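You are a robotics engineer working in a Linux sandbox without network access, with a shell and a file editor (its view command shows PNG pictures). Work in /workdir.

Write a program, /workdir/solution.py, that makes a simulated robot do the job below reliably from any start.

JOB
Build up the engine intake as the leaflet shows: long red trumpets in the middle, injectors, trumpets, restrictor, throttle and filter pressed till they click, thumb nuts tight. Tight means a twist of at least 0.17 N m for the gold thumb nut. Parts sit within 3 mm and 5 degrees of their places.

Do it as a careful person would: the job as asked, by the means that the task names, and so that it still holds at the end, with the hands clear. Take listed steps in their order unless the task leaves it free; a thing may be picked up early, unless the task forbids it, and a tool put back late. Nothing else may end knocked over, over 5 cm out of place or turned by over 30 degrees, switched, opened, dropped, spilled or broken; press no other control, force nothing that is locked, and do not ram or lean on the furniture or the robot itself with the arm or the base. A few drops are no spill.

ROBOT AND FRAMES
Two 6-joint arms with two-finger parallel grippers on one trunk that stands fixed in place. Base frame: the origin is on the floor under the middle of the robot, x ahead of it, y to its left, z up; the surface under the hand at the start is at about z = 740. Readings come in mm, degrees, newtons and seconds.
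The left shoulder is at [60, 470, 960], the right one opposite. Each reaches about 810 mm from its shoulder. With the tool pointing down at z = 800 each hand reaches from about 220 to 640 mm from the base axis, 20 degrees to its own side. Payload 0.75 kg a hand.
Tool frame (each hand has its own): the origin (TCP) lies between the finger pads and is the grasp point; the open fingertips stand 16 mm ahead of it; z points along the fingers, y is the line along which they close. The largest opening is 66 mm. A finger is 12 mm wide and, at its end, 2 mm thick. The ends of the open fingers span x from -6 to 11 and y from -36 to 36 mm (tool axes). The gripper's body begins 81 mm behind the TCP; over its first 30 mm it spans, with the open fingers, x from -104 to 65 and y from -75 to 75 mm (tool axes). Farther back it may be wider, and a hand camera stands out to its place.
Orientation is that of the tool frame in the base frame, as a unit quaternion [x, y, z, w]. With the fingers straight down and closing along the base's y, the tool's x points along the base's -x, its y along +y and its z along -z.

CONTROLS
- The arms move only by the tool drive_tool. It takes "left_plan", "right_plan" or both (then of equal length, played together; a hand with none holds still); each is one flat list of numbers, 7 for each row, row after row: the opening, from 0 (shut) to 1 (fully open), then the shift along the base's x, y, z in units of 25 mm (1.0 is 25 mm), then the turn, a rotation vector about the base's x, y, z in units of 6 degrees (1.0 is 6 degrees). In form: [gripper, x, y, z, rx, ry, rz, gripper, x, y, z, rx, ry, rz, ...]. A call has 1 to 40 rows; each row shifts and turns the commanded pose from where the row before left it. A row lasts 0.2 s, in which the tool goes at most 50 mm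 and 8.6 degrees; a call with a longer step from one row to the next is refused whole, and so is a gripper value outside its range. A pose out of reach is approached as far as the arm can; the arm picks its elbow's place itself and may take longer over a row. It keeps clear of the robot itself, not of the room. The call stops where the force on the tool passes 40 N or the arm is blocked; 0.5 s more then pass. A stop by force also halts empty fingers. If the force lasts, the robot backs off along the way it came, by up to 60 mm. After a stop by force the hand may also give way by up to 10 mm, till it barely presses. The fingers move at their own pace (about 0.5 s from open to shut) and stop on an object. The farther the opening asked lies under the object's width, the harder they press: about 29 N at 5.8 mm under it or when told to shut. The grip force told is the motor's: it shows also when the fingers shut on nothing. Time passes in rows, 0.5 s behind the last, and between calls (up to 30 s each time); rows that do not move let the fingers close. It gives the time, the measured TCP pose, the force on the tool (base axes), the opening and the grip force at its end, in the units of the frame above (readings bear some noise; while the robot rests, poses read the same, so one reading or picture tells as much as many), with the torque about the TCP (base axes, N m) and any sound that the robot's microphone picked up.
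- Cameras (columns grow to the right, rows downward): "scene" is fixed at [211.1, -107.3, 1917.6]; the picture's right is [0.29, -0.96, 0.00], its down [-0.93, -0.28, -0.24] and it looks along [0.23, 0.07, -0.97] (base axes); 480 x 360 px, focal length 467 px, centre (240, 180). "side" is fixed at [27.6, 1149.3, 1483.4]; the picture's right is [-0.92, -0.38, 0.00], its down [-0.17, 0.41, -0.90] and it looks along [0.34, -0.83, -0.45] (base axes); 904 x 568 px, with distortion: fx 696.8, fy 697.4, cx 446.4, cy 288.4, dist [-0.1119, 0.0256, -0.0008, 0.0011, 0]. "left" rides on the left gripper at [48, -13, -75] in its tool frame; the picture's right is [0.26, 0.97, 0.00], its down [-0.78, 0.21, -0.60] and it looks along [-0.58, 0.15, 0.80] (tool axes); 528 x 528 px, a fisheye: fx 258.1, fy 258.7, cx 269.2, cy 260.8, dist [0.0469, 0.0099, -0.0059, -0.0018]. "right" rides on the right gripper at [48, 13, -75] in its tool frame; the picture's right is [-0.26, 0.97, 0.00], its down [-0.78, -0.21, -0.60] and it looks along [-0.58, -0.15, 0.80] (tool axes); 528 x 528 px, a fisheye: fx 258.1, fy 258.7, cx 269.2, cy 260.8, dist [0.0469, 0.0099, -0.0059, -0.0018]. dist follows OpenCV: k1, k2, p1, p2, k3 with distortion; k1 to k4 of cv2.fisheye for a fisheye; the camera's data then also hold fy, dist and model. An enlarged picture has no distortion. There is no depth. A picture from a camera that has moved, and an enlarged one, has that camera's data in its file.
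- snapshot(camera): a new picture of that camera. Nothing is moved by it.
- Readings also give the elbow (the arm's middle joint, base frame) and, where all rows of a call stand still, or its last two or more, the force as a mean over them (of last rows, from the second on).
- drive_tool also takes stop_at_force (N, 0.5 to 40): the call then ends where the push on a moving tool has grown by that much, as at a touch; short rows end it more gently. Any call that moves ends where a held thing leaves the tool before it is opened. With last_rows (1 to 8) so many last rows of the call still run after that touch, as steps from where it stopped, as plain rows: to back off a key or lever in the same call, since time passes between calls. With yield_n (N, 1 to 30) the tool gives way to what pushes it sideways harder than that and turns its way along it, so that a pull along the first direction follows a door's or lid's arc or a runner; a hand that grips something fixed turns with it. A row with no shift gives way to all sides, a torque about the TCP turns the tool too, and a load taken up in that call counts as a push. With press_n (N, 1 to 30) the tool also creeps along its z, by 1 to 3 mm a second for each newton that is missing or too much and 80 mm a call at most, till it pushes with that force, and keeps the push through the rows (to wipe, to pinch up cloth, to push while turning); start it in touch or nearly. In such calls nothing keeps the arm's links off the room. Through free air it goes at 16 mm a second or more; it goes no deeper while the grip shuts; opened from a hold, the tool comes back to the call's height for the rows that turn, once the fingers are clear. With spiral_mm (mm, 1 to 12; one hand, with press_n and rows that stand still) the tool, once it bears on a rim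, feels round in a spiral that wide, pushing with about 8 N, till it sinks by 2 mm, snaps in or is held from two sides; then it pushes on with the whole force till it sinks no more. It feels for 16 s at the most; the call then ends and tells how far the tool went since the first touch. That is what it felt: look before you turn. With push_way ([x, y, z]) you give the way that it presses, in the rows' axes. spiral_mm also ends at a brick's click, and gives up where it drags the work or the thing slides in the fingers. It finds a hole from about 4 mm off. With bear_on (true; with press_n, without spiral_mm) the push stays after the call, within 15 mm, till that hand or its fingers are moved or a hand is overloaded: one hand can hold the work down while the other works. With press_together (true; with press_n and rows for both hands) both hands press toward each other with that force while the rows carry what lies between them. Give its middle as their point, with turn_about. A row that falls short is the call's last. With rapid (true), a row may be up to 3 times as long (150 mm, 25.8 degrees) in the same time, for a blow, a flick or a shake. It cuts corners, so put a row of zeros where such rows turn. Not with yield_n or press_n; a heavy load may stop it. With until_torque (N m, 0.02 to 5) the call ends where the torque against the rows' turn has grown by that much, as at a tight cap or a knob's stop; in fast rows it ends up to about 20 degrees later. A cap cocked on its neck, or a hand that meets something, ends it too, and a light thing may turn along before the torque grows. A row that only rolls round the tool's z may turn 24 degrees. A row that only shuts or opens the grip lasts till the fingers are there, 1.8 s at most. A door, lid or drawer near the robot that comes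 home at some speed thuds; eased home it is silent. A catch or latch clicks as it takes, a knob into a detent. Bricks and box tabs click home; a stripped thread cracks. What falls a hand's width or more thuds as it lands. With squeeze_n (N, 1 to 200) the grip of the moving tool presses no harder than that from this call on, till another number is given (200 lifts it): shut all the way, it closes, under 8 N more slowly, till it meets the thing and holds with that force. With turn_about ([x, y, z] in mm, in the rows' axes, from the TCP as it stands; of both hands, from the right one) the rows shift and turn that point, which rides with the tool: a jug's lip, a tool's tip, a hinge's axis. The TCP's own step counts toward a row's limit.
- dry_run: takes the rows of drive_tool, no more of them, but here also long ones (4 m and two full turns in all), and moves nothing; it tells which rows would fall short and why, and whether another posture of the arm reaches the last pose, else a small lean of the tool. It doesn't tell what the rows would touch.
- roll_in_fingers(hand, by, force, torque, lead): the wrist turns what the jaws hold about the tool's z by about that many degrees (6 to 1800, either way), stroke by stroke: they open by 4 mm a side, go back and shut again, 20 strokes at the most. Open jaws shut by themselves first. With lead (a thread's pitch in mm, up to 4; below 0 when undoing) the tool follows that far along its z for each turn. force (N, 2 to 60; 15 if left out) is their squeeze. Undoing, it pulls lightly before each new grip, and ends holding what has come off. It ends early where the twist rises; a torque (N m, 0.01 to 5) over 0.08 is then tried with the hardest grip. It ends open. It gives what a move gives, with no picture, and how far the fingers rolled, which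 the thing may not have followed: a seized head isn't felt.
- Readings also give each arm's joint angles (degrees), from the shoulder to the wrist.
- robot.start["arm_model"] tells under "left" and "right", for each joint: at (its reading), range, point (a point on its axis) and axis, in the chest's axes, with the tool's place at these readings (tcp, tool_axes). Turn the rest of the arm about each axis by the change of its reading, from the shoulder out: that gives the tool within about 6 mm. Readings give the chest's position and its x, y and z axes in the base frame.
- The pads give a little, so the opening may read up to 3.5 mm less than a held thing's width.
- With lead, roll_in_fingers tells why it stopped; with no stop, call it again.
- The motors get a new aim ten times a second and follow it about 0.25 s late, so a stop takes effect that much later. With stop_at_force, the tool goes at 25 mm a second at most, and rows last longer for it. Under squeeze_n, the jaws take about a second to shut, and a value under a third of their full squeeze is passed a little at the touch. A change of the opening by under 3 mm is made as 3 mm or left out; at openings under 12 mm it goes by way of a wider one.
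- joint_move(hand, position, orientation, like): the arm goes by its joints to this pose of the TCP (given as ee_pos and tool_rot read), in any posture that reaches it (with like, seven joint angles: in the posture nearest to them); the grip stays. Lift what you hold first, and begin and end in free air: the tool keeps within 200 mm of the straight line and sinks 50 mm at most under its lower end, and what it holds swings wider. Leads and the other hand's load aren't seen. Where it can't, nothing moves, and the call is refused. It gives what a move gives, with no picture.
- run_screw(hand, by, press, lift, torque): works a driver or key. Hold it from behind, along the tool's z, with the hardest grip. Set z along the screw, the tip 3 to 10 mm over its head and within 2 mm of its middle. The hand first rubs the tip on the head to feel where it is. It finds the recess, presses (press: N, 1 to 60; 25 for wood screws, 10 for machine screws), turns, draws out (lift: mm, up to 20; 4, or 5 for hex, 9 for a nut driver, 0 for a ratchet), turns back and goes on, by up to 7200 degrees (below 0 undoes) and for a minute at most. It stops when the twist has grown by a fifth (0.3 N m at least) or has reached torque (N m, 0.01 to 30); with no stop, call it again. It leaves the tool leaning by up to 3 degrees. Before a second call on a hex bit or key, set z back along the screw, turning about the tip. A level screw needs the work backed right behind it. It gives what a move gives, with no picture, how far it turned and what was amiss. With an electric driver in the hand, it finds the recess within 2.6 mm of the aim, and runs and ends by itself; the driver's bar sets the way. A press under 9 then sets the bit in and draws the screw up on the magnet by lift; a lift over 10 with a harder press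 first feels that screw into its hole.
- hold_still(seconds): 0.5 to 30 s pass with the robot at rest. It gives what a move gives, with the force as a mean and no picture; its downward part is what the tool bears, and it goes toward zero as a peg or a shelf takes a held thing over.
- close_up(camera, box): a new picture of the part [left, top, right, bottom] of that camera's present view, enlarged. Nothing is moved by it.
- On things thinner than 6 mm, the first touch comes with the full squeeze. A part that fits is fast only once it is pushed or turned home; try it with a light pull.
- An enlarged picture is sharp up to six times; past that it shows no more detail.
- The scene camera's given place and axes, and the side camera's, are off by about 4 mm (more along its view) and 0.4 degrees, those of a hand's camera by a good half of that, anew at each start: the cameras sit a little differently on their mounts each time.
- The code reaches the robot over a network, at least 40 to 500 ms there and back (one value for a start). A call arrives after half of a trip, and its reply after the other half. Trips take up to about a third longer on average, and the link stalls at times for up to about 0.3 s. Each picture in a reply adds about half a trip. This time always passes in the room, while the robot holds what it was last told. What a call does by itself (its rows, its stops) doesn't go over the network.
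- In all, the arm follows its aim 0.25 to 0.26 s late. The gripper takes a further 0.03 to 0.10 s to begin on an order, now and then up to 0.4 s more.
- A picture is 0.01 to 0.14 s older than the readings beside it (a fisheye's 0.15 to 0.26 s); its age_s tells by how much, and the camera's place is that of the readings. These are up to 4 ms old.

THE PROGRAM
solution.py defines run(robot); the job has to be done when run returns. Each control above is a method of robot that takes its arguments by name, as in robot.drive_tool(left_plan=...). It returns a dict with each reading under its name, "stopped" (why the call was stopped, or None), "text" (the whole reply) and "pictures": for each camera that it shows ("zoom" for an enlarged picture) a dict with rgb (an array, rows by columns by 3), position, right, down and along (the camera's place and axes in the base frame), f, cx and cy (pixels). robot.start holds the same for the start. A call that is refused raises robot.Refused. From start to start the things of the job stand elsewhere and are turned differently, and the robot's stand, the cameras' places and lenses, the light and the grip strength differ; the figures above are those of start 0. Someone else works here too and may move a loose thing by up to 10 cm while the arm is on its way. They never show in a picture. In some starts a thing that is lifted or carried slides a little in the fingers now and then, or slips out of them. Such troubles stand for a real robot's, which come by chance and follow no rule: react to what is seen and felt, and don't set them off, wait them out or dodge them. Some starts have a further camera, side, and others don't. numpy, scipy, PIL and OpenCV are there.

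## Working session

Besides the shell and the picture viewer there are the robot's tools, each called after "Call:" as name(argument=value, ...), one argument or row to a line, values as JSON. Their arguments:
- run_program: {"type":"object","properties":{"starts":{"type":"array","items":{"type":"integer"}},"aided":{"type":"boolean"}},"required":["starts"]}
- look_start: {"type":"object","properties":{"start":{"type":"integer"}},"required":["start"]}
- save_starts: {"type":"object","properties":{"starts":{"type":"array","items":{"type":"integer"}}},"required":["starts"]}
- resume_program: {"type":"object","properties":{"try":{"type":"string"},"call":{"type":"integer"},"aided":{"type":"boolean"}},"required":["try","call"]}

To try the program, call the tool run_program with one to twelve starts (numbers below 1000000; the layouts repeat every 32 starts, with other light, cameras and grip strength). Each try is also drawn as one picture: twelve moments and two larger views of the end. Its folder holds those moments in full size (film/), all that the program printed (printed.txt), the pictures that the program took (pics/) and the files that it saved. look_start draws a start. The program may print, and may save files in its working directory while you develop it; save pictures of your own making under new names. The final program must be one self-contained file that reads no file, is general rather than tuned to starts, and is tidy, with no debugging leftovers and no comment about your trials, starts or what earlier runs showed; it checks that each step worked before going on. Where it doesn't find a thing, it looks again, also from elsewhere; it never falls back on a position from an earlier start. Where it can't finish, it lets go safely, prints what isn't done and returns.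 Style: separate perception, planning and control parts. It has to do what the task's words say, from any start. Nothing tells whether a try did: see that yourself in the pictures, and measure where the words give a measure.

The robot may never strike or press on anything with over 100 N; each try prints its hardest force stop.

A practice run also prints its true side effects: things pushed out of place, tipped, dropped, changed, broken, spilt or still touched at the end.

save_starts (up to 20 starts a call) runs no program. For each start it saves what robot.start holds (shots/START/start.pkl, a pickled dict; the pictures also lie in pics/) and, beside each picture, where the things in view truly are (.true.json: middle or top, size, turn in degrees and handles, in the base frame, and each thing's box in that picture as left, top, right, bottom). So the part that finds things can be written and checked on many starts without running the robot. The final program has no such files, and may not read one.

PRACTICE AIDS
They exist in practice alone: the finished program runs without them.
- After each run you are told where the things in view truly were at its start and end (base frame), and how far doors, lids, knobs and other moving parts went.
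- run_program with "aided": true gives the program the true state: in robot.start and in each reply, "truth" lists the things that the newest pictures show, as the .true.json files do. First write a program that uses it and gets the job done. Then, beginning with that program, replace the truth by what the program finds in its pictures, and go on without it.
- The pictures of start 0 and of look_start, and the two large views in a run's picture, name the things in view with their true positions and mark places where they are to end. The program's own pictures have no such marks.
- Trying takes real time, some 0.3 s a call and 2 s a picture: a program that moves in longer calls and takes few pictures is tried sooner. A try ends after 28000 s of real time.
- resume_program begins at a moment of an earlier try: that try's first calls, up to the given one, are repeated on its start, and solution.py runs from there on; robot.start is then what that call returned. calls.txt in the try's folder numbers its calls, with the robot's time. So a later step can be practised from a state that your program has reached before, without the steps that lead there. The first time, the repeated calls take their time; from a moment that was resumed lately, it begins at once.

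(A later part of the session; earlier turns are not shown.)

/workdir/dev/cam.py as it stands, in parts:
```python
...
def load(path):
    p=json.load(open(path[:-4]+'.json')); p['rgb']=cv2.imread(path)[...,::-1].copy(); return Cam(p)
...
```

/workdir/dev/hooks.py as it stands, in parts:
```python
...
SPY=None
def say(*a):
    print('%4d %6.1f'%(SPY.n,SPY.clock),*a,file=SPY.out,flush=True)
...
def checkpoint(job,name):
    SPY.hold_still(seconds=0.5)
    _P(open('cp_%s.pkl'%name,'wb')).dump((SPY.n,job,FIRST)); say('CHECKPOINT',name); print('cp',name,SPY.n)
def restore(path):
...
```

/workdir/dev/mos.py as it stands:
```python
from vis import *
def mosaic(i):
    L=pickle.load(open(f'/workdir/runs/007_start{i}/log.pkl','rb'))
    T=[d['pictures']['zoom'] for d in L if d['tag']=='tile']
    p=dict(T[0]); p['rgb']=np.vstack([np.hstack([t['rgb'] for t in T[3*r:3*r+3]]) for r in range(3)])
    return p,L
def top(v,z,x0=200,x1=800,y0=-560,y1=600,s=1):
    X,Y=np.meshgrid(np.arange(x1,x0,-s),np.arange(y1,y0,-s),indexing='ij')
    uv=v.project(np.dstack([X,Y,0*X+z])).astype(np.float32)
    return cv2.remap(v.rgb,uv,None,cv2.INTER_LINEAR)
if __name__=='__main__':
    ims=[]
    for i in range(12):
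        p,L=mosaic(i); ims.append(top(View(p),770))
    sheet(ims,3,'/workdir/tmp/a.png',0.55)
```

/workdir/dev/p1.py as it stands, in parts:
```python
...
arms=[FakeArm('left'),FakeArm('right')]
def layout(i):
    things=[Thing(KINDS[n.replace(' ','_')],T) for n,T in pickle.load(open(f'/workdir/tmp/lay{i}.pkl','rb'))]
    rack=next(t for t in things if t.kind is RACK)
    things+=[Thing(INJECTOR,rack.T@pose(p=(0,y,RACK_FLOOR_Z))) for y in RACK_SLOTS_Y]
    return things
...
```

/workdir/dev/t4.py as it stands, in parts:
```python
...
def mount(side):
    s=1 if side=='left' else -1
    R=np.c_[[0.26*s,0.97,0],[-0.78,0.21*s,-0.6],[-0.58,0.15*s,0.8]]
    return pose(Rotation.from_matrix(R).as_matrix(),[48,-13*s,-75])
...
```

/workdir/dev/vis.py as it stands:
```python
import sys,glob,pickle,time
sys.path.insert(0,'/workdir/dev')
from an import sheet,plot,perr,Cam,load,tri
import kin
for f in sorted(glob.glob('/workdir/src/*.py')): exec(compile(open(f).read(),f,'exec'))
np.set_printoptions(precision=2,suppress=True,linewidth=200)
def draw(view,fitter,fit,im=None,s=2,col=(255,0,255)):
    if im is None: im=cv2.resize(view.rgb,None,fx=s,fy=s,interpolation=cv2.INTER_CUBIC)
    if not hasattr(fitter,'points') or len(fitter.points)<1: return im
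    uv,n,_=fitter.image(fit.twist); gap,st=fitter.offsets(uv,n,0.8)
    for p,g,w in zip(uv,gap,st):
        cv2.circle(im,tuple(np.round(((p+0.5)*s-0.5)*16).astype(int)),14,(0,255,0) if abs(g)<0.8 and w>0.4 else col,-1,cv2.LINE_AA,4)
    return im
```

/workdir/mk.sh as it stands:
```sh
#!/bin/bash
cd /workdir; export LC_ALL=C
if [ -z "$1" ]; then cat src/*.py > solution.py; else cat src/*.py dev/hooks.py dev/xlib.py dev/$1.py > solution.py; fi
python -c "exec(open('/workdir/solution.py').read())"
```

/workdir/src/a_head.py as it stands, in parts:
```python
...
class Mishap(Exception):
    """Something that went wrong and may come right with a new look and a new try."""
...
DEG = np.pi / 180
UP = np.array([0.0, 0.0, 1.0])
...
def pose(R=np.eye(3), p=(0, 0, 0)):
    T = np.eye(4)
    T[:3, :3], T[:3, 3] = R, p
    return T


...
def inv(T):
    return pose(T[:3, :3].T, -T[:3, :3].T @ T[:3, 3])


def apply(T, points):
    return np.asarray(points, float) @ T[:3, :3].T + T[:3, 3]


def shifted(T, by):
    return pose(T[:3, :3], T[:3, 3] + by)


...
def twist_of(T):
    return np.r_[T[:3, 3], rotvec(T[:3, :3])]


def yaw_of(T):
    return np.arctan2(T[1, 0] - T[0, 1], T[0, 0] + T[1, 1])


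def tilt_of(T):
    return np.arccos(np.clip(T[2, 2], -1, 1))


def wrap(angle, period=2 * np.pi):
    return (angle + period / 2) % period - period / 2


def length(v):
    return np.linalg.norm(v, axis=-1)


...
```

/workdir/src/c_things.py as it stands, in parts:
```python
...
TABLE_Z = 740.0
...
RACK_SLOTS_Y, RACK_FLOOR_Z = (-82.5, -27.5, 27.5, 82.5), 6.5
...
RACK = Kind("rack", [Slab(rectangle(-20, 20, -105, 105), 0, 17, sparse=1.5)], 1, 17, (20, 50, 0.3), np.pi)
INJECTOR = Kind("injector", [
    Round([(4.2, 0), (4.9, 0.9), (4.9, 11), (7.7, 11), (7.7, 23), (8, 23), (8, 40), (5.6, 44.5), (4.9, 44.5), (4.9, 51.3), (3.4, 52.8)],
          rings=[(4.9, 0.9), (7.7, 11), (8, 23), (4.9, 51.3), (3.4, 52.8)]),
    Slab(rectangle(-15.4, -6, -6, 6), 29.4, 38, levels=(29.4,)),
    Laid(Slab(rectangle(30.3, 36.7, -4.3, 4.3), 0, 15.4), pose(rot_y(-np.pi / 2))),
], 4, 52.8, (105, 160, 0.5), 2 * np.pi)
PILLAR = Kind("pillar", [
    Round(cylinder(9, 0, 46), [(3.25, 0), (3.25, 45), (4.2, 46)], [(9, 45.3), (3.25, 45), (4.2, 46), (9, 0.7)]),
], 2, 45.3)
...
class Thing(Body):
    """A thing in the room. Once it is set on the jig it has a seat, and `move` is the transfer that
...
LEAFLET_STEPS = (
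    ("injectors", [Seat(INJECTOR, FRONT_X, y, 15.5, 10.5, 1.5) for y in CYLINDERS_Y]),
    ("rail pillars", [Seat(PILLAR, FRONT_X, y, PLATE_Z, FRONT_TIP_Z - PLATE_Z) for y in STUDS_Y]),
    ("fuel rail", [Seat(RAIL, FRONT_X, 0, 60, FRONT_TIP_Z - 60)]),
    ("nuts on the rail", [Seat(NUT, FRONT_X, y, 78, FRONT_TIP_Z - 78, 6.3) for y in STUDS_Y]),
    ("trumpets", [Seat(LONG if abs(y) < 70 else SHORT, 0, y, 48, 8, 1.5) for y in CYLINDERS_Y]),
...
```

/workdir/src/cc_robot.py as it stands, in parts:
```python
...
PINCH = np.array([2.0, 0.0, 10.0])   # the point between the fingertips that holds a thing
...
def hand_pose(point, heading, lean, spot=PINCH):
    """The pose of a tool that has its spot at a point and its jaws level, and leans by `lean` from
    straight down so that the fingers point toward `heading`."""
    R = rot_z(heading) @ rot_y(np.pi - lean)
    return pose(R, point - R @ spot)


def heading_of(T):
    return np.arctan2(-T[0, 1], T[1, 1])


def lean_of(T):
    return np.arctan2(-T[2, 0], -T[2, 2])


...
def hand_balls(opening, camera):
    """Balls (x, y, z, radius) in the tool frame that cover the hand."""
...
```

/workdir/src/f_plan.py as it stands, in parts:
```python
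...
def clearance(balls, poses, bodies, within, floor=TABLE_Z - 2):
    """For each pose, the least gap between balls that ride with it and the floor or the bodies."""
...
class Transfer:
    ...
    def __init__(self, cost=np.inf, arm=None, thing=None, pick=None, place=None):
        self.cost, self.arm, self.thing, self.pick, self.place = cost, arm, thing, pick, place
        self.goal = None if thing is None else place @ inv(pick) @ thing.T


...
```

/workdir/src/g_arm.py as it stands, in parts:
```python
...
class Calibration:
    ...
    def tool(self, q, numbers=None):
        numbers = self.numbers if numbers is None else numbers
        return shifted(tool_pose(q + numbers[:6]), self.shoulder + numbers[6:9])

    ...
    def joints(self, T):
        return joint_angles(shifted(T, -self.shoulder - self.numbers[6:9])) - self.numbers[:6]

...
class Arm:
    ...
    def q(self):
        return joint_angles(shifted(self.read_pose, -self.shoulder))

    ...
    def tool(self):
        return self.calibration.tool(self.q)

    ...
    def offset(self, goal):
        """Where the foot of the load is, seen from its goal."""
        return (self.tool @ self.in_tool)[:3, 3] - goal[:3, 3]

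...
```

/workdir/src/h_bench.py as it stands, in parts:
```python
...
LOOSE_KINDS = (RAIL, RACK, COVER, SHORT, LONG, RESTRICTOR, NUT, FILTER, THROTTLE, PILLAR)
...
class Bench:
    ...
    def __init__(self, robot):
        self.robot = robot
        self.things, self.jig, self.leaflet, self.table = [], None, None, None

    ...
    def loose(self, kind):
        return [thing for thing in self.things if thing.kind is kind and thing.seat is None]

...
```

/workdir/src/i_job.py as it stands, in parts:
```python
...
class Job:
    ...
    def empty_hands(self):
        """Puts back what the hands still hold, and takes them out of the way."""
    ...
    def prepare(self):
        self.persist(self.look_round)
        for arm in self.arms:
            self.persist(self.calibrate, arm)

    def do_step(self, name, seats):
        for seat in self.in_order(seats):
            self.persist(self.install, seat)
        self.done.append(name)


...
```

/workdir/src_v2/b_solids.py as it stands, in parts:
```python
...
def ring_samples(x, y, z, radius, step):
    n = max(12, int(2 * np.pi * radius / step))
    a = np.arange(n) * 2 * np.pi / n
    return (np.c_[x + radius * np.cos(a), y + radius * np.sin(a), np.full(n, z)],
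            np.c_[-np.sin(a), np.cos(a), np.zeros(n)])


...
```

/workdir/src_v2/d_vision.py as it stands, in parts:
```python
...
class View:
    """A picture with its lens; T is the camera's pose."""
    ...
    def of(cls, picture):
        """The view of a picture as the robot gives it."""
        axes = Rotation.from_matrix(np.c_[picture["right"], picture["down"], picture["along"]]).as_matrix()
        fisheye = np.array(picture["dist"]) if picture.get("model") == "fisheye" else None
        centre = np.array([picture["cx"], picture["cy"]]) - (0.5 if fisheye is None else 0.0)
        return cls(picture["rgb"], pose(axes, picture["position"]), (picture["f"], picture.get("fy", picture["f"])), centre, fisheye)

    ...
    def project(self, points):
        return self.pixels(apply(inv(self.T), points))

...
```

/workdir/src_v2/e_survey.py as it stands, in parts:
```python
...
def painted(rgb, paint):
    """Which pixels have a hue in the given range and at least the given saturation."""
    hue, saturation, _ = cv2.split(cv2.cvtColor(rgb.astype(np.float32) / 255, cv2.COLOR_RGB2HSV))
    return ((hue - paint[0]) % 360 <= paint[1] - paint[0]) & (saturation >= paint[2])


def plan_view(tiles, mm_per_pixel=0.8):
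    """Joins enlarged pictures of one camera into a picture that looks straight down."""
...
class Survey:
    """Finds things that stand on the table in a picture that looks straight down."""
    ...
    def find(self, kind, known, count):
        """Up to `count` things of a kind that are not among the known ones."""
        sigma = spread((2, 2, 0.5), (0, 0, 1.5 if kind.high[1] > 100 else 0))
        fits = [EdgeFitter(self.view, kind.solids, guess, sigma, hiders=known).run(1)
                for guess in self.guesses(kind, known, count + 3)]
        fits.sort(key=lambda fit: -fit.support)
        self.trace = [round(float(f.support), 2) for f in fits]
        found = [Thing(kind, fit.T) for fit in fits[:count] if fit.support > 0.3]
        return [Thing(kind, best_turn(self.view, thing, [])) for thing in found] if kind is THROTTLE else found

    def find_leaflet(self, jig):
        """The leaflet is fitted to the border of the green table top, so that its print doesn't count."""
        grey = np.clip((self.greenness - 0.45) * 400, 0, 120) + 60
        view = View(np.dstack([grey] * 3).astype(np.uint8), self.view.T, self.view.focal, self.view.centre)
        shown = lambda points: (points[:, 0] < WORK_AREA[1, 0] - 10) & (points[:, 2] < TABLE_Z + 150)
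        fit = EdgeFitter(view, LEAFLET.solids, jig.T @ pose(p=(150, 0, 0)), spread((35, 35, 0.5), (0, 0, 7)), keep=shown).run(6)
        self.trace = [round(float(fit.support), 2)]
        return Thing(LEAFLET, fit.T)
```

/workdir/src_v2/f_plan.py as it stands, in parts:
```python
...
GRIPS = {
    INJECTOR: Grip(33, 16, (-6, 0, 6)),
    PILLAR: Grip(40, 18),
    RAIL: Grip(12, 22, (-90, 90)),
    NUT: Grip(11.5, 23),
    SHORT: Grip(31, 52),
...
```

```bash
cd /workdir && cat dev/s1.py && python - <<'EOF'
def sub(path, old, new, count=1):
    s=open(path).read()
    assert old in s, (path, old[:60])
    open(path,'w').write(s.replace(old,new,count))
p='src/e_survey.py'
sub(p,"        self.trace = [round(float(f.support), 2) for f in fits]\n","")
sub(p,"        self.trace = [round(float(fit.support), 2)]\n","")
sub(p,'''    def find_leaflet(''','''    def paint_share(self, thing, radius, height):
        """How much of a disc about a thing's axis shows in the thing's colour."""
        points = np.vstack([ring_samples(0, 0, height, share * radius, 1.0)[0] for share in (0.5, 0.75, 1.0)])
        u, v = np.clip(self.view.project(apply(thing.T, points)) + 0.5, 0, self.view.size - 1).astype(int).T
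        return painted(self.view.rgb[v, u][None], thing.kind.paint).mean()

    def find_injectors(self, rack):
        slots = [Thing(INJECTOR, rack.T @ pose(p=(0, y, RACK_FLOOR_Z))) for y in RACK_SLOTS_Y]
        return [injector for injector in slots if self.paint_share(injector, 8, 32) > 0.1]

    def find_leaflet(''')
p='src/f_plan.py'
sub(p,'''        self.goal = None if thing is None else place @ inv(pick) @ thing.T
''','''        self.origin = None if thing is None else thing.T
        self.goal = None if thing is None else place @ inv(pick) @ thing.T
''')
EOF
cat > dev/s2.py <<'EOF'
from fl import *
ims=[]
for i in range(12):
    log=pickle.load(open(f'/workdir/runs/007_start{i}/log.pkl','rb'))
    tiles=[View.of(e['pic'] if 'pic' in e else e) for e in log if e.get('tag')=='tile'] if isinstance(log[0],dict) else None
    print(type(log),type(log[0]), log[0].keys() if isinstance(log[0],dict) else [type(a) for a in log[0]]); break
EOF
cd dev && python s2.py
```

```text
from mos import *
def overlay(v,things,im=None,s=1,hiders=()):
    im=cv2.resize(v.rgb,None,fx=s,fy=s,interpolation=cv2.INTER_CUBIC) if im is None else im
    for t in things:
        F=EdgeFitter(v,t.solids,t.T,np.ones(6),hiders=hiders)
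        if F.sample(np.zeros(6)):
            for p in v.project(apply(t.T,F.points)): cv2.circle(im,tuple(np.round(((p+.5)*s-.5)*16).astype(int)),10,(255,0,255),-1,cv2.LINE_AA,4)
    return im
if __name__=='__main__':
  ims=[]
  for i in map(int,sys.argv[1:]):
    p,L=mosaic(i); t0=time.time(); v=plan_view([View.of(p)]); S=Survey(v); known=[]; out=[]
    for kind in (JIG,LEAFLET,RAIL,RACK,COVER,SHORT,LONG,RESTRICTOR,NUT,FILTER,THROTTLE,PILLAR):
        f=S.find(kind,known,kind.count) if kind is not LEAFLET else [S.find_leaflet(known[0])]; known+=f
        out.append('%s %s'%(kind.name[:5],S.trace[:kind.count+1]))
    print(i,' '.join(out),'%.1fs'%(time.time()-t0))
    ims.append(overlay(v,known)); pickle.dump([(t.kind.name,t.T) for t in known],open(f'/workdir/tmp/lay{i}.pkl','wb'))
  sheet(ims,3,'/workdir/tmp/a.png',0.4)Traceback (most recent call last):
  File "/workdir/dev/s2.py", line 5, in <module>
    tiles=[View.of(e['pic'] if 'pic' in e else e) for e in log if e.get('tag')=='tile'] if isinstance(log[0],dict) else None
           ~~~~~~~^^^^^^^^^^^^^^^^^^^^^^^^^^^^^^^
  File "/workdir/src/d_vision.py", line 16, in of
    axes = Rotation.from_matrix(np.c_[picture["right"], picture["down"], picture["along"]]).as_matrix()
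                                      ~~~~~~~^^^^^^^^^
KeyError: 'right'
```

```bash
cd /workdir/dev && (python p1.py 0 1 2 3 4 5 > ../tmp/p1a.txt 2>&1 & python p1.py 6 7 8 9 10 11 > ../tmp/p1b.txt 2>&1; wait; cat ../tmp/p1a.txt ../tmp/p1b.txt)
```

```text
0 [561. -35.] inje: R45/3 R45/4 L45/3 R45/4 | rail: L50/7 L40/3 | fuel: R25/2 | nuts: R25/1 L25/1 | trum: R50/8 R40/2 R25/2 R25/1 | plen: L55/7 | nuts: R35/3 L35/2 | rest: R35/2 | thro: R40/3 | air : R45/3 4s
1 [503.  18.] inje: R45/4 L45/4 L45/3 L45/4 | rail: L25/1 L15/0 | fuel: L25/1 | nuts: L25/1 L10/1 | trum: R50/10 L35/1 R25/1 R15/0 | plen: L35/2 | nuts: L40/4 L20/2 | rest: R35/1 | thro: R40/2 | air : R45/3 6s
2 [539.  16.] inje: L45/3 L45/4 R45/4 L45/4 | rail: L35/2 L15/0 | fuel: L20/2 | nuts: R30/1 L25/1 | trum: R15/7> L15/0 L40/3 R30/1 R25/1 | plen: L40/2 | nuts: L45/5 L25/2 | rest: R40/2 | thro: R45/3 | air : R50/4 6s
3 [507.  23.] inje: L45/4 R45/4 R45/3 L45/4 | rail: L25/1 L30/2 | fuel: L15/1 | nuts: L25/1 L15/1 | trum: R30/8> L15/1 R40/2 R25/1 R25/1 | plen: L35/2 | nuts: L40/3 L15/1 | rest: R35/2 | thro: R40/2 | air : R45/3 7s
4 [557. -38.] inje: R45/3 L40/3 R45/4 R45/4 | rail: L50/7 FAIL | fuel: R20/2 | nuts: R25/1 L20/1 | trum: R45/7 R35/2 R25/2 R20/1 | plen: L55/7 | nuts: L15/8> R20/1 L35/3 | rest: R35/1 | thro: R35/2 | air : R45/3 5s
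5 [549.  12.] inje: R45/3 L45/3 L45/4 L45/4 | rail: L35/2 L20/0 | fuel: L25/2 | nuts: R30/1 L15/1 | trum: R15/7> L20/0 R45/4 R30/2 R25/1 | plen: L40/3 | nuts: L45/6 L25/2 | rest: R40/3 | thro: R45/3 | air : R50/4 6s
6 [566.  10.] inje: R45/4 L45/4 L45/4 L45/3 | rail: L40/3 L20/0 | fuel: L30/2 | nuts: L35/2 L15/1 | trum: L45/5 R45/5 R35/2 R25/1 | plen: L45/5 | nuts: L50/8 L30/2 | rest: R45/3 | thro: R50/4 | air : R50/5 4s
7 [560.  57.] inje: R45/4 L45/3 L45/3 L45/4 | rail: L30/1 L25/2 | fuel: L20/1 | nuts: L25/1 L20/1 | trum: L40/3 R15/7> L25/0 R40/3 R30/1 | plen: L35/2 | nuts: L40/4 L20/2 | rest: R50/6 | thro: R55/8 | air : R55/9 5s
8 [510.  15.] inje: R45/3 L40/4 L45/4 R45/4 | rail: L30/1 L25/2 | fuel: R25/1 | nuts: L30/1 L15/1 | trum: L50/6 R40/2 R25/1 R20/2 | plen: L35/2 | nuts: L40/4 L20/2 | rest: R35/2 | thro: R40/2 | air : R45/3 5s
9 [551. -41.] inje: R45/3 L40/4 R40/4 R45/4 | rail: L50/6 L20/0 | fuel: R20/1 | nuts: R30/1 L25/1 | trum: R45/5 R35/2 R30/1 R20/1 | plen: L50/7 | nuts: R40/5 L35/3 | rest: R35/1 | thro: R35/2 | air : R40/2 5s
10 [545. -40.] inje: R45/4 R45/4 L45/3 R45/4 | rail: L45/5 L20/1 | fuel: R20/2 | nuts: R35/3 L20/0 | trum: R45/5 R35/2 R25/2 R20/1 | plen: L50/6 | nuts: L20/8> R20/1 L30/3 | rest: R35/1 | thro: R35/1 | air : R40/2 6s
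11 [496.  13.] inje: R45/3 L45/4 L45/3 R45/4 | rail: L25/1 L15/0 | fuel: L25/1 | nuts: L25/1 R30/1 | trum: L30/1 R35/2 R25/1 R20/1 | plen: L30/1 | nuts: L40/3 L20/2 | rest: R35/1 | thro: R40/3 | air : R40/2 5s
```

```bash
cd /workdir/dev && cat > s2.py <<'EOF'
from mos import *
ims=[]
for i in range(12):
    p,L=mosaic(i); v=plan_view([View.of(p)]); S=Survey(v)
    lay=pickle.load(open(f'/workdir/tmp/lay{i}.pkl','rb'))
    rack=Thing(RACK,next(T for n,T in lay if n=='rack'))
    print(i,'yaw %.0f'%(yaw_of(rack.T)/DEG),[round(S.paint_share(Thing(INJECTOR,rack.T@pose(p=(0,y,RACK_FLOOR_Z))),8,32),2) for y in (*RACK_SLOTS_Y,-55,0,55)], [T[:2,3].round() for n,T in lay if n=='pillar'])
    if i==4: cv2.imwrite('/workdir/tmp/a.png',cv2.resize(v.rgb,None,fx=.6,fy=.6,interpolation=cv2.INTER_AREA)[...,::-1])
EOF
python s2.py
```

```text
0 yaw 7 [np.float64(0.46), np.float64(0.42), np.float64(0.46), np.float64(0.44), np.float64(0.0), np.float64(0.0), np.float64(0.0)] [array([701., 183.]), array([579., 229.])]
1 yaw -1 [np.float64(0.41), np.float64(0.4), np.float64(0.41), np.float64(0.44), np.float64(0.0), np.float64(0.0), np.float64(0.0)] [array([503., 201.]), array([560., 251.])]
2 yaw -16 [np.float64(0.4), np.float64(0.33), np.float64(0.37), np.float64(0.39), np.float64(0.0), np.float64(0.0), np.float64(0.0)] [array([608., 225.]), array([532., 245.])]
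3 yaw 3 [np.float64(0.41), np.float64(0.41), np.float64(0.43), np.float64(0.46), np.float64(0.0), np.float64(0.0), np.float64(0.0)] [array([611., 215.]), array([678., 228.])]
4 yaw -3 [np.float64(0.46), np.float64(0.51), np.float64(0.51), np.float64(0.54), np.float64(0.0), np.float64(0.0), np.float64(0.0)] [array([622.,  71.]), array([568., 169.])]
5 yaw -2 [np.float64(0.29), np.float64(0.21), np.float64(0.23), np.float64(0.15), np.float64(0.0), np.float64(0.0), np.float64(0.0)] [array([549., 250.]), array([552., 210.])]
6 yaw -8 [np.float64(0.32), np.float64(0.36), np.float64(0.44), np.float64(0.51), np.float64(0.0), np.float64(0.0), np.float64(0.0)] [array([663., 245.]), array([587., 205.])]
7 yaw 0 [np.float64(0.38), np.float64(0.37), np.float64(0.41), np.float64(0.38), np.float64(0.0), np.float64(0.0), np.float64(0.0)] [array([543., 220.]), array([664., 218.])]
8 yaw 5 [np.float64(0.3), np.float64(0.28), np.float64(0.4), np.float64(0.35), np.float64(0.0), np.float64(0.0), np.float64(0.0)] [array([536., 279.]), array([549., 175.])]
9 yaw 16 [np.float64(0.41), np.float64(0.33), np.float64(0.32), np.float64(0.41), np.float64(0.0), np.float64(0.0), np.float64(0.0)] [array([472., 119.]), array([548., 191.])]
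10 yaw -6 [np.float64(0.56), np.float64(0.53), np.float64(0.47), np.float64(0.46), np.float64(0.0), np.float64(0.0), np.float64(0.0)] [array([468., 137.]), array([575., 228.])]
11 yaw 2 [np.float64(0.48), np.float64(0.46), np.float64(0.46), np.float64(0.5), np.float64(0.0), np.float64(0.0), np.float64(0.0)] [array([594., 206.]), array([516., 257.])]
```

View /workdir/tmp/a.png

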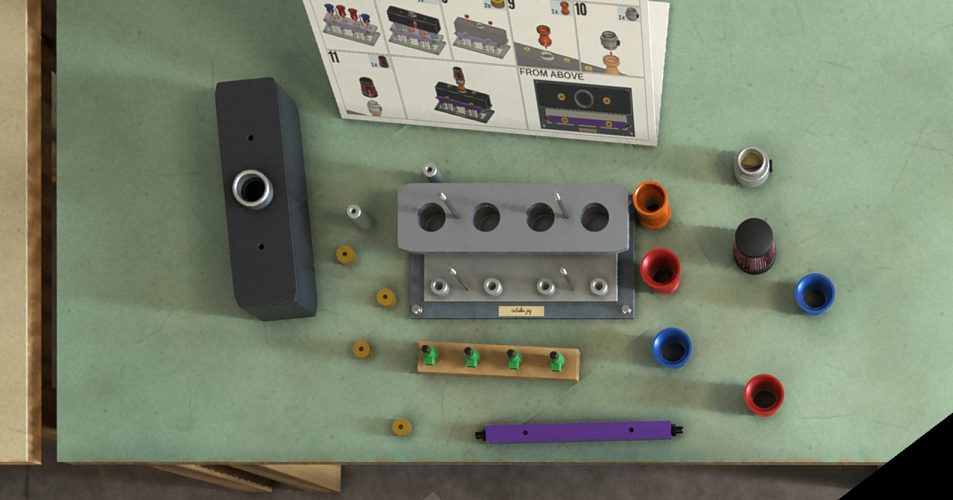

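```bash
cd /workdir/dev && cat > p3.py <<'EOF'
from p1 import *
things=layout(4); th=[t for t in things if t.kind is PILLAR]; th=min(th,key=lambda t:t.T[1,3]); ob=[t for t in things if t is not th]
print(apply(inv(things[0].T),th.T[:3,3]))
for arm in arms[:1]:
  for h,slack in ((40,12),(43,8),(45,6),(47,6)):
    point=apply(th.T,(0,0,h)); balls=hand_balls(18+slack,arm.mount[:3,3]); print(h,slack)
    for lean in range(20,66,5):
        o=''
        for hd in range(10,-111,-10):
            T=hand_pose(point,hd*DEG,lean*DEG); q=arm.calibration.joints(T)
            r=clearance(balls,[shifted(T,z*UP) for z in (0,12,25,45)],ob,9.).min()
            o+=' %4.1f/%-3d'%(r,q[2]/DEG) if q[2]>24*DEG and r>-3 else '    .    '
        print(lean,o)
EOF
python p3.py
```

```text
[ 65.02 109.31   0.05]
40 12
20     .        .        .        .        .        .        .        .        .        .        .        .        .    
25     .        .        .        .        .        .        .        .        .        .        .        .        .    
30     .        .        .        .        .        .        .        .        .        .        .        .        .    
35     .        .        .        .        .        .        .        .        .        .        .        .        .    
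40     .        .        .        .        .        .        .        .        .        .        .        .        .    
45     .        .        .        .        .        .        .        .        .        .        .        .        .    
50     .        .        .        .        .        .        .        .        .        .        .        .        .    
55     .        .        .        .        .        .        .        .        .        .        .        .        .    
60     .        .        .        .        .        .        .        .        .        .        .        .        .    
65     .        .        .        .        .        .        .        .        .        .        .        .        .    
43 8
20     .        .        .        .        .        .        .        .        .        .        .        .        .    
25     .        .        .        .        .        .        .        .        .        .        .        .        .    
30     .        .        .        .        .        .        .        .        .        .        .        .        .    
35     .        .        .        .        .        .        .        .        .        .        .        .        .    
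40     .        .        .        .        .        .        .        .        .        .        .        .        .    
45     .        .        .        .        .        .        .        .        .        .        .        .        .    
50     .        .        .        .        .        .        .        .        .        .        .        .        .    
55     .        .        .        .        .        .        .        .        .        .        .        .        .    
60     .        .        .        .        .        .        .        .        .        .        .        .        .    
65     .        .        .        .        .        .        .        .        .        .        .        .        .    
45 6
20     .        .        .        .        .        .        .        .        .        .        .        .        .    
25     .        .        .        .        .        .        .        .        .        .        .        .        .    
30     .        .        .        .        .        .        .        .        .        .        .        .        .    
35     .        .        .        .        .        .        .        .        .        .        .        .        .    
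40     .        .        .        .        .        .        .        .        .        .        .        .        .    
45     .        .        .        .        .        .        .        .        .        .        .        .        .    
50     .        .        .        .        .        .        .        .        .        .        .        .        .    
55     .        .        .        .        .        .        .        .        .        .        .        .        .    
60     .        .        .        .        .        .        .        .        .        .        .        .        .    
65     .        .        .        .        .        .        .        .        .        .        .        .        .    
47 6
20     .        .        .        .        .        .        .        .        .        .        .        .        .    
25     .        .        .        .        .        .        .        .        .        .        .        .        .    
30     .        .        .        .        .        .        .        .        .        .        .        .        .    
35     .        .        .        .        .        .        .        .        .        .        .        .        .    
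40     .        .        .        .        .        .        .        .        .        .        .        .        .    
45     .        .        .        .        .        .        .        .        .        .        .        .        .    
50     .        .        .        .        .        .        .        .        .        .        .        .        .    
55     .        .        .        .        .        .        .        .        .        .        .        .        .    
60     .        .        .        .        .        .        .        .        .        .        .        .        .    
65     .        .        .        .        .        .        .        .        .        .        .        .        .    
```

```bash
cd /workdir/dev && cat > p3.py <<'EOF'
from p1 import *
things=layout(4); th=[t for t in things if t.kind is PILLAR]; th=min(th,key=lambda t:t.T[1,3]); ob=[t for t in things if t is not th]
arm=arms[0]
for h,slack in ((40,12),(44,6)):
  for who in ('jig','rest'):
    obs=[things[0]] if who=='jig' else [t for t in ob if t is not things[0]]
    point=apply(th.T,(0,0,h)); balls=hand_balls(18+slack,arm.mount[:3,3]); print(h,slack,who)
    for lean in range(20,61,10):
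        o=''
        for hd in range(20,-101,-15):
            T=hand_pose(point,hd*DEG,lean*DEG); q=arm.calibration.joints(T)
            r=clearance(balls,[shifted(T,z*UP) for z in (0,12,25,45)],obs,9.).min()
            o+=' %5.1f/%-3d'%(r,q[2]/DEG)
        print(lean,o)
EOF
python p3.py
```

```text
40 12 jig
20  -12.2/11   -1.7/11   -3.9/11  -15.3/11   -9.3/11   -9.4/11   -9.3/11   -7.4/11   -5.4/11 
30   -8.8/11   -4.5/11  -15.2/29  -16.3/38   -8.1/40   -8.4/34   -8.7/11   -8.1/11   -5.9/11 
40  -11.0/11  -13.8/33  -16.1/49  -10.3/56  -10.3/57  -10.3/53  -10.3/41  -10.3/11   -6.3/11 
50  -14.7/11  -14.0/45  -11.9/60  -11.9/67  -11.9/68  -11.9/63  -11.9/52  -11.9/26   -6.4/11 
60  -16.0/11  -16.0/51  -16.0/66  -16.0/73  -11.6/74  -14.0/70  -14.0/58  -11.8/34   -6.5/11 
40 12 rest
20    9.0/11    9.0/11    9.0/11    9.0/11    9.0/11    9.0/11    9.0/11    9.0/11    9.0/11 
30    9.0/11    9.0/11    9.0/29    9.0/38    9.0/40    9.0/34    9.0/11    9.0/11    9.0/11 
40    9.0/11    9.0/33    9.0/49    9.0/56    9.0/57    9.0/53    9.0/41    9.0/11    9.0/11 
50    9.0/11    9.0/45    9.0/60    9.0/67    9.0/68    8.3/63   -0.0/52    9.0/26    9.0/11 
60    9.0/11    9.0/51    9.0/66    9.0/73    9.0/74    2.8/70  -15.6/58    9.0/34    9.0/11 
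44 6 jig
20  -12.2/11    0.4/11   -0.6/11  -13.1/11   -6.2/11   -5.5/11   -5.5/11   -4.5/11   -1.6/11 
30   -8.8/11   -3.6/11  -15.2/29  -13.2/38   -7.2/40   -7.7/34   -7.1/11   -4.6/11   -2.4/11 
40  -11.0/11  -13.8/33  -16.1/49   -7.4/56   -8.3/57   -8.8/53   -7.5/41   -7.4/11   -2.7/11 
50  -14.7/11  -14.0/45  -10.0/60  -10.7/67  -10.7/68  -10.7/63  -10.7/52   -8.6/27   -2.9/11 
60  -14.0/11  -12.9/51  -12.9/66  -12.9/73  -11.9/75  -11.9/70  -11.9/58  -11.9/35   -3.1/11 
44 6 rest
20    9.0/11    9.0/11    9.0/11    9.0/11    9.0/11    9.0/11    9.0/11    9.0/11    9.0/11 
30    9.0/11    9.0/11    9.0/29    9.0/38    9.0/40    9.0/34    9.0/11    9.0/11    9.0/11 
40    9.0/11    9.0/33    9.0/49    9.0/56    9.0/57    9.0/53    9.0/41    9.0/11    9.0/11 
50    9.0/11    9.0/45    9.0/60    9.0/67    9.0/68    9.0/63    4.0/52    9.0/27    9.0/11 
60    9.0/11    9.0/51    9.0/66    9.0/73    9.0/75    2.8/70  -14.1/58    9.0/35    9.0/11 
```

```bash
cd /workdir && cat > dev/xlib.py <<'EOF'
JOB=None; SEAT=None
def state(arm,tag=''):
    T=arm.tool; say(tag,arm.name[0],'pinch',apply(inv(JOB.bench.jig.T),apply(T,PINCH)).round(1),'h %.0f l %.0f'%(heading_of(T)/DEG,lean_of(T)/DEG),'F',arm.force.round(),'Mz',arm.moment[2],'open',arm.opening)
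def rel(T,seat):
    D=inv(JOB.bench.jig.T@seat.T)@T; return np.r_[D[:3,3],D[0,2]/DEG,D[1,2]/DEG,wrap(yaw_of(D),seat.kind.period or 7)/DEG*bool(seat.kind.period)].round(1)
def where(arm,seat,tag):
    say(tag,'off',rel(arm.tool@arm.in_tool,seat),'F',arm.force.round(),'open',arm.opening)
def truth(name,near=None):
    r=SPY.log[-1][3].get('truth')
    if r is None: return ''
    r=r['things'] if isinstance(r,dict) else r
    L=[t for t in r if name in t['name']]
    if near is not None and L: L=[min(L,key=lambda t:length(np.array(t['centre'])-near))]
    return ['T %s z%s yaw %s tilt %s'%(t['centre'][:2],t.get('foot_top_z'),t.get('yaw'),t.get('tilt')) for t in L]
TRUE_NAME={'fuel rail':'fuel rail','thumb nut':'nut','short trumpet':'short','long trumpet':'long','plenum cover':'cover','air filter':'filter'}
def true_of(thing,T=None): return truth(TRUE_NAME.get(thing.kind.name,thing.kind.name),apply(thing.T if T is None else T,(0,0,thing.kind.height/2)))
def after(cls,name,hook,before=None):
    f=getattr(cls,name)
    def g(s,*a,**k):
        if before: before(s,*a,**k)
        r=f(s,*a,**k)
        if hook: hook(r,s,*a,**k)
        return r
    setattr(cls,name,g)
def _seat(s,seat):
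    global SEAT,JOB
    SEAT=seat; JOB=s; say('=====',seat.kind.name,seat.T[:3,3])
def _mis(self,*a):
    Exception.__init__(self,*a); say('MISHAP',*a); print(SPY.n,'MISHAP',*a)
Mishap.__init__=_mis
after(Job,'install',None,_seat)
after(Planner,'next_move',lambda m,s,*a: say('PLAN','%.1f'%m.cost,*((m.arm.name,'lean %.0f pick %.0f place %.0f'%(lean_of(m.pick)/DEG,heading_of(m.pick)/DEG,heading_of(m.place)/DEG),m.thing.T[:2,3].round(),m.goal[:3,3].round()) if m.arm else ())))
after(Job,'hover',lambda g,s,m,seat:(say('goal',rel(g,seat)) if seat.host else 0,where(m.arm,seat,'hover')))
after(Job,'lower',lambda r,s,arm,goal,*a:where(arm,SEAT,'low %s'%r) if goal[2,3]>TABLE_Z+8 else say('down',arm.offset(goal).round(1)))
after(Arm,'feel_for_hole',lambda r,arm:where(arm,SEAT,'FELT'))
after(Arm,'push',lambda r,arm,force,*a,**k: (where(arm,SEAT,'push %d'%force) if arm.load else state(arm,'PUSH %d'%force)) if force else None)
after(Bench,'check_load',lambda r,s,arm,*a:say('load',twist_of(inv(pose(p=PINCH))@arm.in_tool@pose(p=(0,0,GRIPS[arm.load.kind].height)))[:3].round(1),'tilt %.1f'%(tilt_of(arm.load.T)/DEG),'open',arm.opening,*true_of(arm.load)))
after(Bench,'inspect',lambda f,s,arm,thing,*a: say('SEEN',thing.kind.name,'%.2f'%f.support,rel(f.T,thing.seat),*true_of(thing,f.T)) if thing.seat else None)
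after(Bench,'survey',lambda r,s: say('SURVEY',{k.name[:5]:len(s.loose(k)) for k in (INJECTOR,*LOOSE_KINDS)}))
after(Arm,'swing',lambda r,arm,*a,**k: state(arm,'swung') if k else None)
_ps=plan_strokes
def plan_strokes(*a):
    r=_ps(*a); say('STROKES',r[0].name,np.array(r[1:])/DEG); return r
def steps(job,first=0,last=10):
    global JOB
    JOB=job
    try:
        for name,seats in LEAFLET_STEPS[first:last]:
            job.do_step(name,seats); checkpoint(job,name.replace(' ','_'))
    except Trouble as t: say('TROUBLE',t); print('TROUBLE',t)
    job.empty_hands(); print('done',len(job.done),'clock',SPY.clock)
EOF
sed -i "s/; print('cp',name,SPY.n)//" dev/hooks.py
cat > dev/x8.py <<'EOF'
def main(robot):
    job=Job(robot); job.prepare(); checkpoint(job,'cal'); steps(job)
EOF
./mk.sh x8
```

```text
(no output)
```

Call:
run_program(
  starts=[0,1],
  aided=true,
)

```text
start 0: the program ran to its end; ended at 2349 s after 1223 calls; force stops 13, the hardest at 41 N; side effects: intake trumpet3 on the floor; picture: runs/020_start0/film.png
truly, at the start (base frame, mm): rail pillar middle [574.0, 230.0, 763.0], turned -113.0 degrees; rail pillar middle [697.0, 183.0, 763.0], turned -118.0 degrees; fuel rail middle [296.0, -78.0, 749.0], turned -83.0 degrees; plenum cover middle [596.0, 344.0, 778.0], turned 1.0 degrees; fuel injector middle [383.0, 102.0, 773.0], turned -83.0 degrees; fuel injector middle [390.0, 48.0, 773.0], turned -83.0 degrees; fuel injector middle [396.0, -7.0, 773.0], turned -83.0 degrees; fuel injector middle [403.0, -61.0, 773.0], turned -83.0 degrees; gold thumb nut middle [328.0, 114.0, 746.0], turned -94.0 degrees; gold thumb nut middle [306.0, 165.0, 746.0], turned -103.0 degrees; short intake trumpet middle [344.0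, -258.0, 758.0], turned -93.0 degrees; long intake trumpet middle [317.0, -342.0, 765.0], turned -124.0 degrees; long intake trumpet middle [492.0, -240.0, 765.0], turned -101.0 degrees; short intake trumpet middle [420.0, -395.0, 758.0], turned -108.0 degrees; gold thumb nut middle [524.0, 135.0, 746.0], turned -76.0 degrees; gold thumb nut middle [624.0, 174.0, 746.0], turned -63.0 degrees
truly, at the end (base frame, mm): rail pillar middle [477.0, -105.0, 777.0], turned 163.0 degrees; rail pillar middle [477.0, 35.0, 777.0], turned 176.0 degrees; fuel rail middle [477.0, -35.0, 809.0], turned -90.0 degrees; plenum cover middle [596.0, 344.0, 778.0], turned 1.0 degrees; fuel injector middle [473.0, 70.0, 782.0], turned -85.0 degrees; fuel injector middle [473.0, 0.0, 782.0], turned -93.0 degrees; fuel injector middle [473.0, -140.0, 782.0], turned -90.0 degrees; fuel injector middle [473.0, -70.0, 782.0], turned -91.0 degrees; gold thumb nut middle [477.0, -105.0, 824.0], turned -86.0 degrees; gold thumb nut middle [306.0, 165.0, 746.0], turned -103.0 degrees; short intake trumpet middle [555.0, 70.0, 806.0], turned -14.0 degrees; long intake trumpet middle [555.0, -70.0, 813.0], turned -68.0 degrees; long intake trumpet middle [555.0, 0.0, 813.0], turned -136.0 degrees; short intake trumpet middle [-1066.0, -313.0, 22.0], turned -23.0 degrees; gold thumb nut middle [524.0, 135.0, 746.0], turned -76.0 degrees; gold thumb nut middle [477.0, 35.0, 824.0], turned -100.0 degrees
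824 MISHAP the short trumpet didn't click
854 MISHAP the short trumpet didn't click
884 MISHAP the short trumpet didn't click
984 MISHAP the long trumpet didn't click
1008 MISHAP the long trumpet didn't click
1034 MISHAP the long trumpet didn't click
1060 MISHAP the long trumpet didn't click
1162 MISHAP the short trumpet didn't click
1186 MISHAP the short trumpet isn't in its place
1196 MISHAP no short trumpet was found
1205 MISHAP no short trumpet was found
1214 MISHAP no short trumpet was found
1223 MISHAP no short trumpet was found
TROUBLE no short trumpet was found
done 4 clock 2311.6
real 1550s

start 1: the program ran to its end; ended at 415 s after 248 calls; force stops 1, the hardest at 40 N; side effects: none; picture: runs/020_start1/film.png
truly, at the start (base frame, mm): rail pillar middle [507.0, 198.0, 763.0], turned -86.0 degrees; rail pillar middle [564.0, 248.0, 763.0], turned -76.0 degrees; fuel rail middle [265.0, -92.0, 749.0], turned -93.0 degrees; plenum cover middle [439.0, 337.0, 778.0], turned -3.0 degrees; fuel injector middle [347.0, 135.0, 773.0], turned -91.0 degrees; fuel injector middle [346.0, 80.0, 773.0], turned -91.0 degrees; fuel injector middle [345.0, 25.0, 773.0], turned -91.0 degrees; fuel injector middle [344.0, -30.0, 773.0], turned -91.0 degrees; gold thumb nut middle [287.0, 219.0, 746.0], turned -118.0 degrees; gold thumb nut middle [338.0, 226.0, 746.0], turned -121.0 degrees; short intake trumpet middle [458.0, -193.0, 758.0], turned -89.0 degrees; long intake trumpet middle [340.0, -282.0, 765.0], turned -81.0 degrees; long intake trumpet middle [348.0, -141.0, 765.0], turned -92.0 degrees; short intake trumpet middle [380.0, -407.0, 758.0], turned -83.0 degrees; gold thumb nut middle [393.0, 225.0, 746.0], turned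 -79.0 degrees; gold thumb nut middle [512.0, 237.0, 746.0], turned -102.0 degrees
truly, at the end (base frame, mm): rail pillar middle [507.0, 198.0, 763.0], turned -86.0 degrees; rail pillar middle [564.0, 248.0, 763.0], turned -76.0 degrees; fuel rail middle [265.0, -92.0, 749.0], turned -93.0 degrees; plenum cover middle [439.0, 337.0, 778.0], turned -3.0 degrees; fuel injector middle [347.0, 144.0, 784.0], turned -90.0 degrees; fuel injector middle [423.0, -20.0, 782.0], turned -88.0 degrees; fuel injector middle [423.0, 121.0, 782.0], turned -104.0 degrees; fuel injector middle [423.0, -90.0, 782.0], turned -90.0 degrees; gold thumb nut middle [287.0, 219.0, 746.0], turned -118.0 degrees; gold thumb nut middle [338.0, 226.0, 746.0], turned -121.0 degrees; short intake trumpet middle [458.0, -193.0, 758.0], turned -89.0 degrees; long intake trumpet middle [340.0, -282.0, 765.0], turned -81.0 degrees; long intake trumpet middle [348.0, -141.0, 765.0], turned -92.0 degrees; short intake trumpet middle [380.0, -407.0, 758.0], turned -83.0 degrees; gold thumb nut middle [393.0, 225.0, 746.0], turned -79.0 degrees; gold thumb nut middle [512.0, 237.0, 746.0], turned -102.0 degrees
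134 MISHAP the injector doesn't go in
207 MISHAP no injector was found
216 MISHAP no injector was found
224 MISHAP no injector was found
232 MISHAP no injector was found
240 MISHAP no injector was found
248 MISHAP no injector was found
TROUBLE no injector was found
done 0 clock 377.4
real 387s
```

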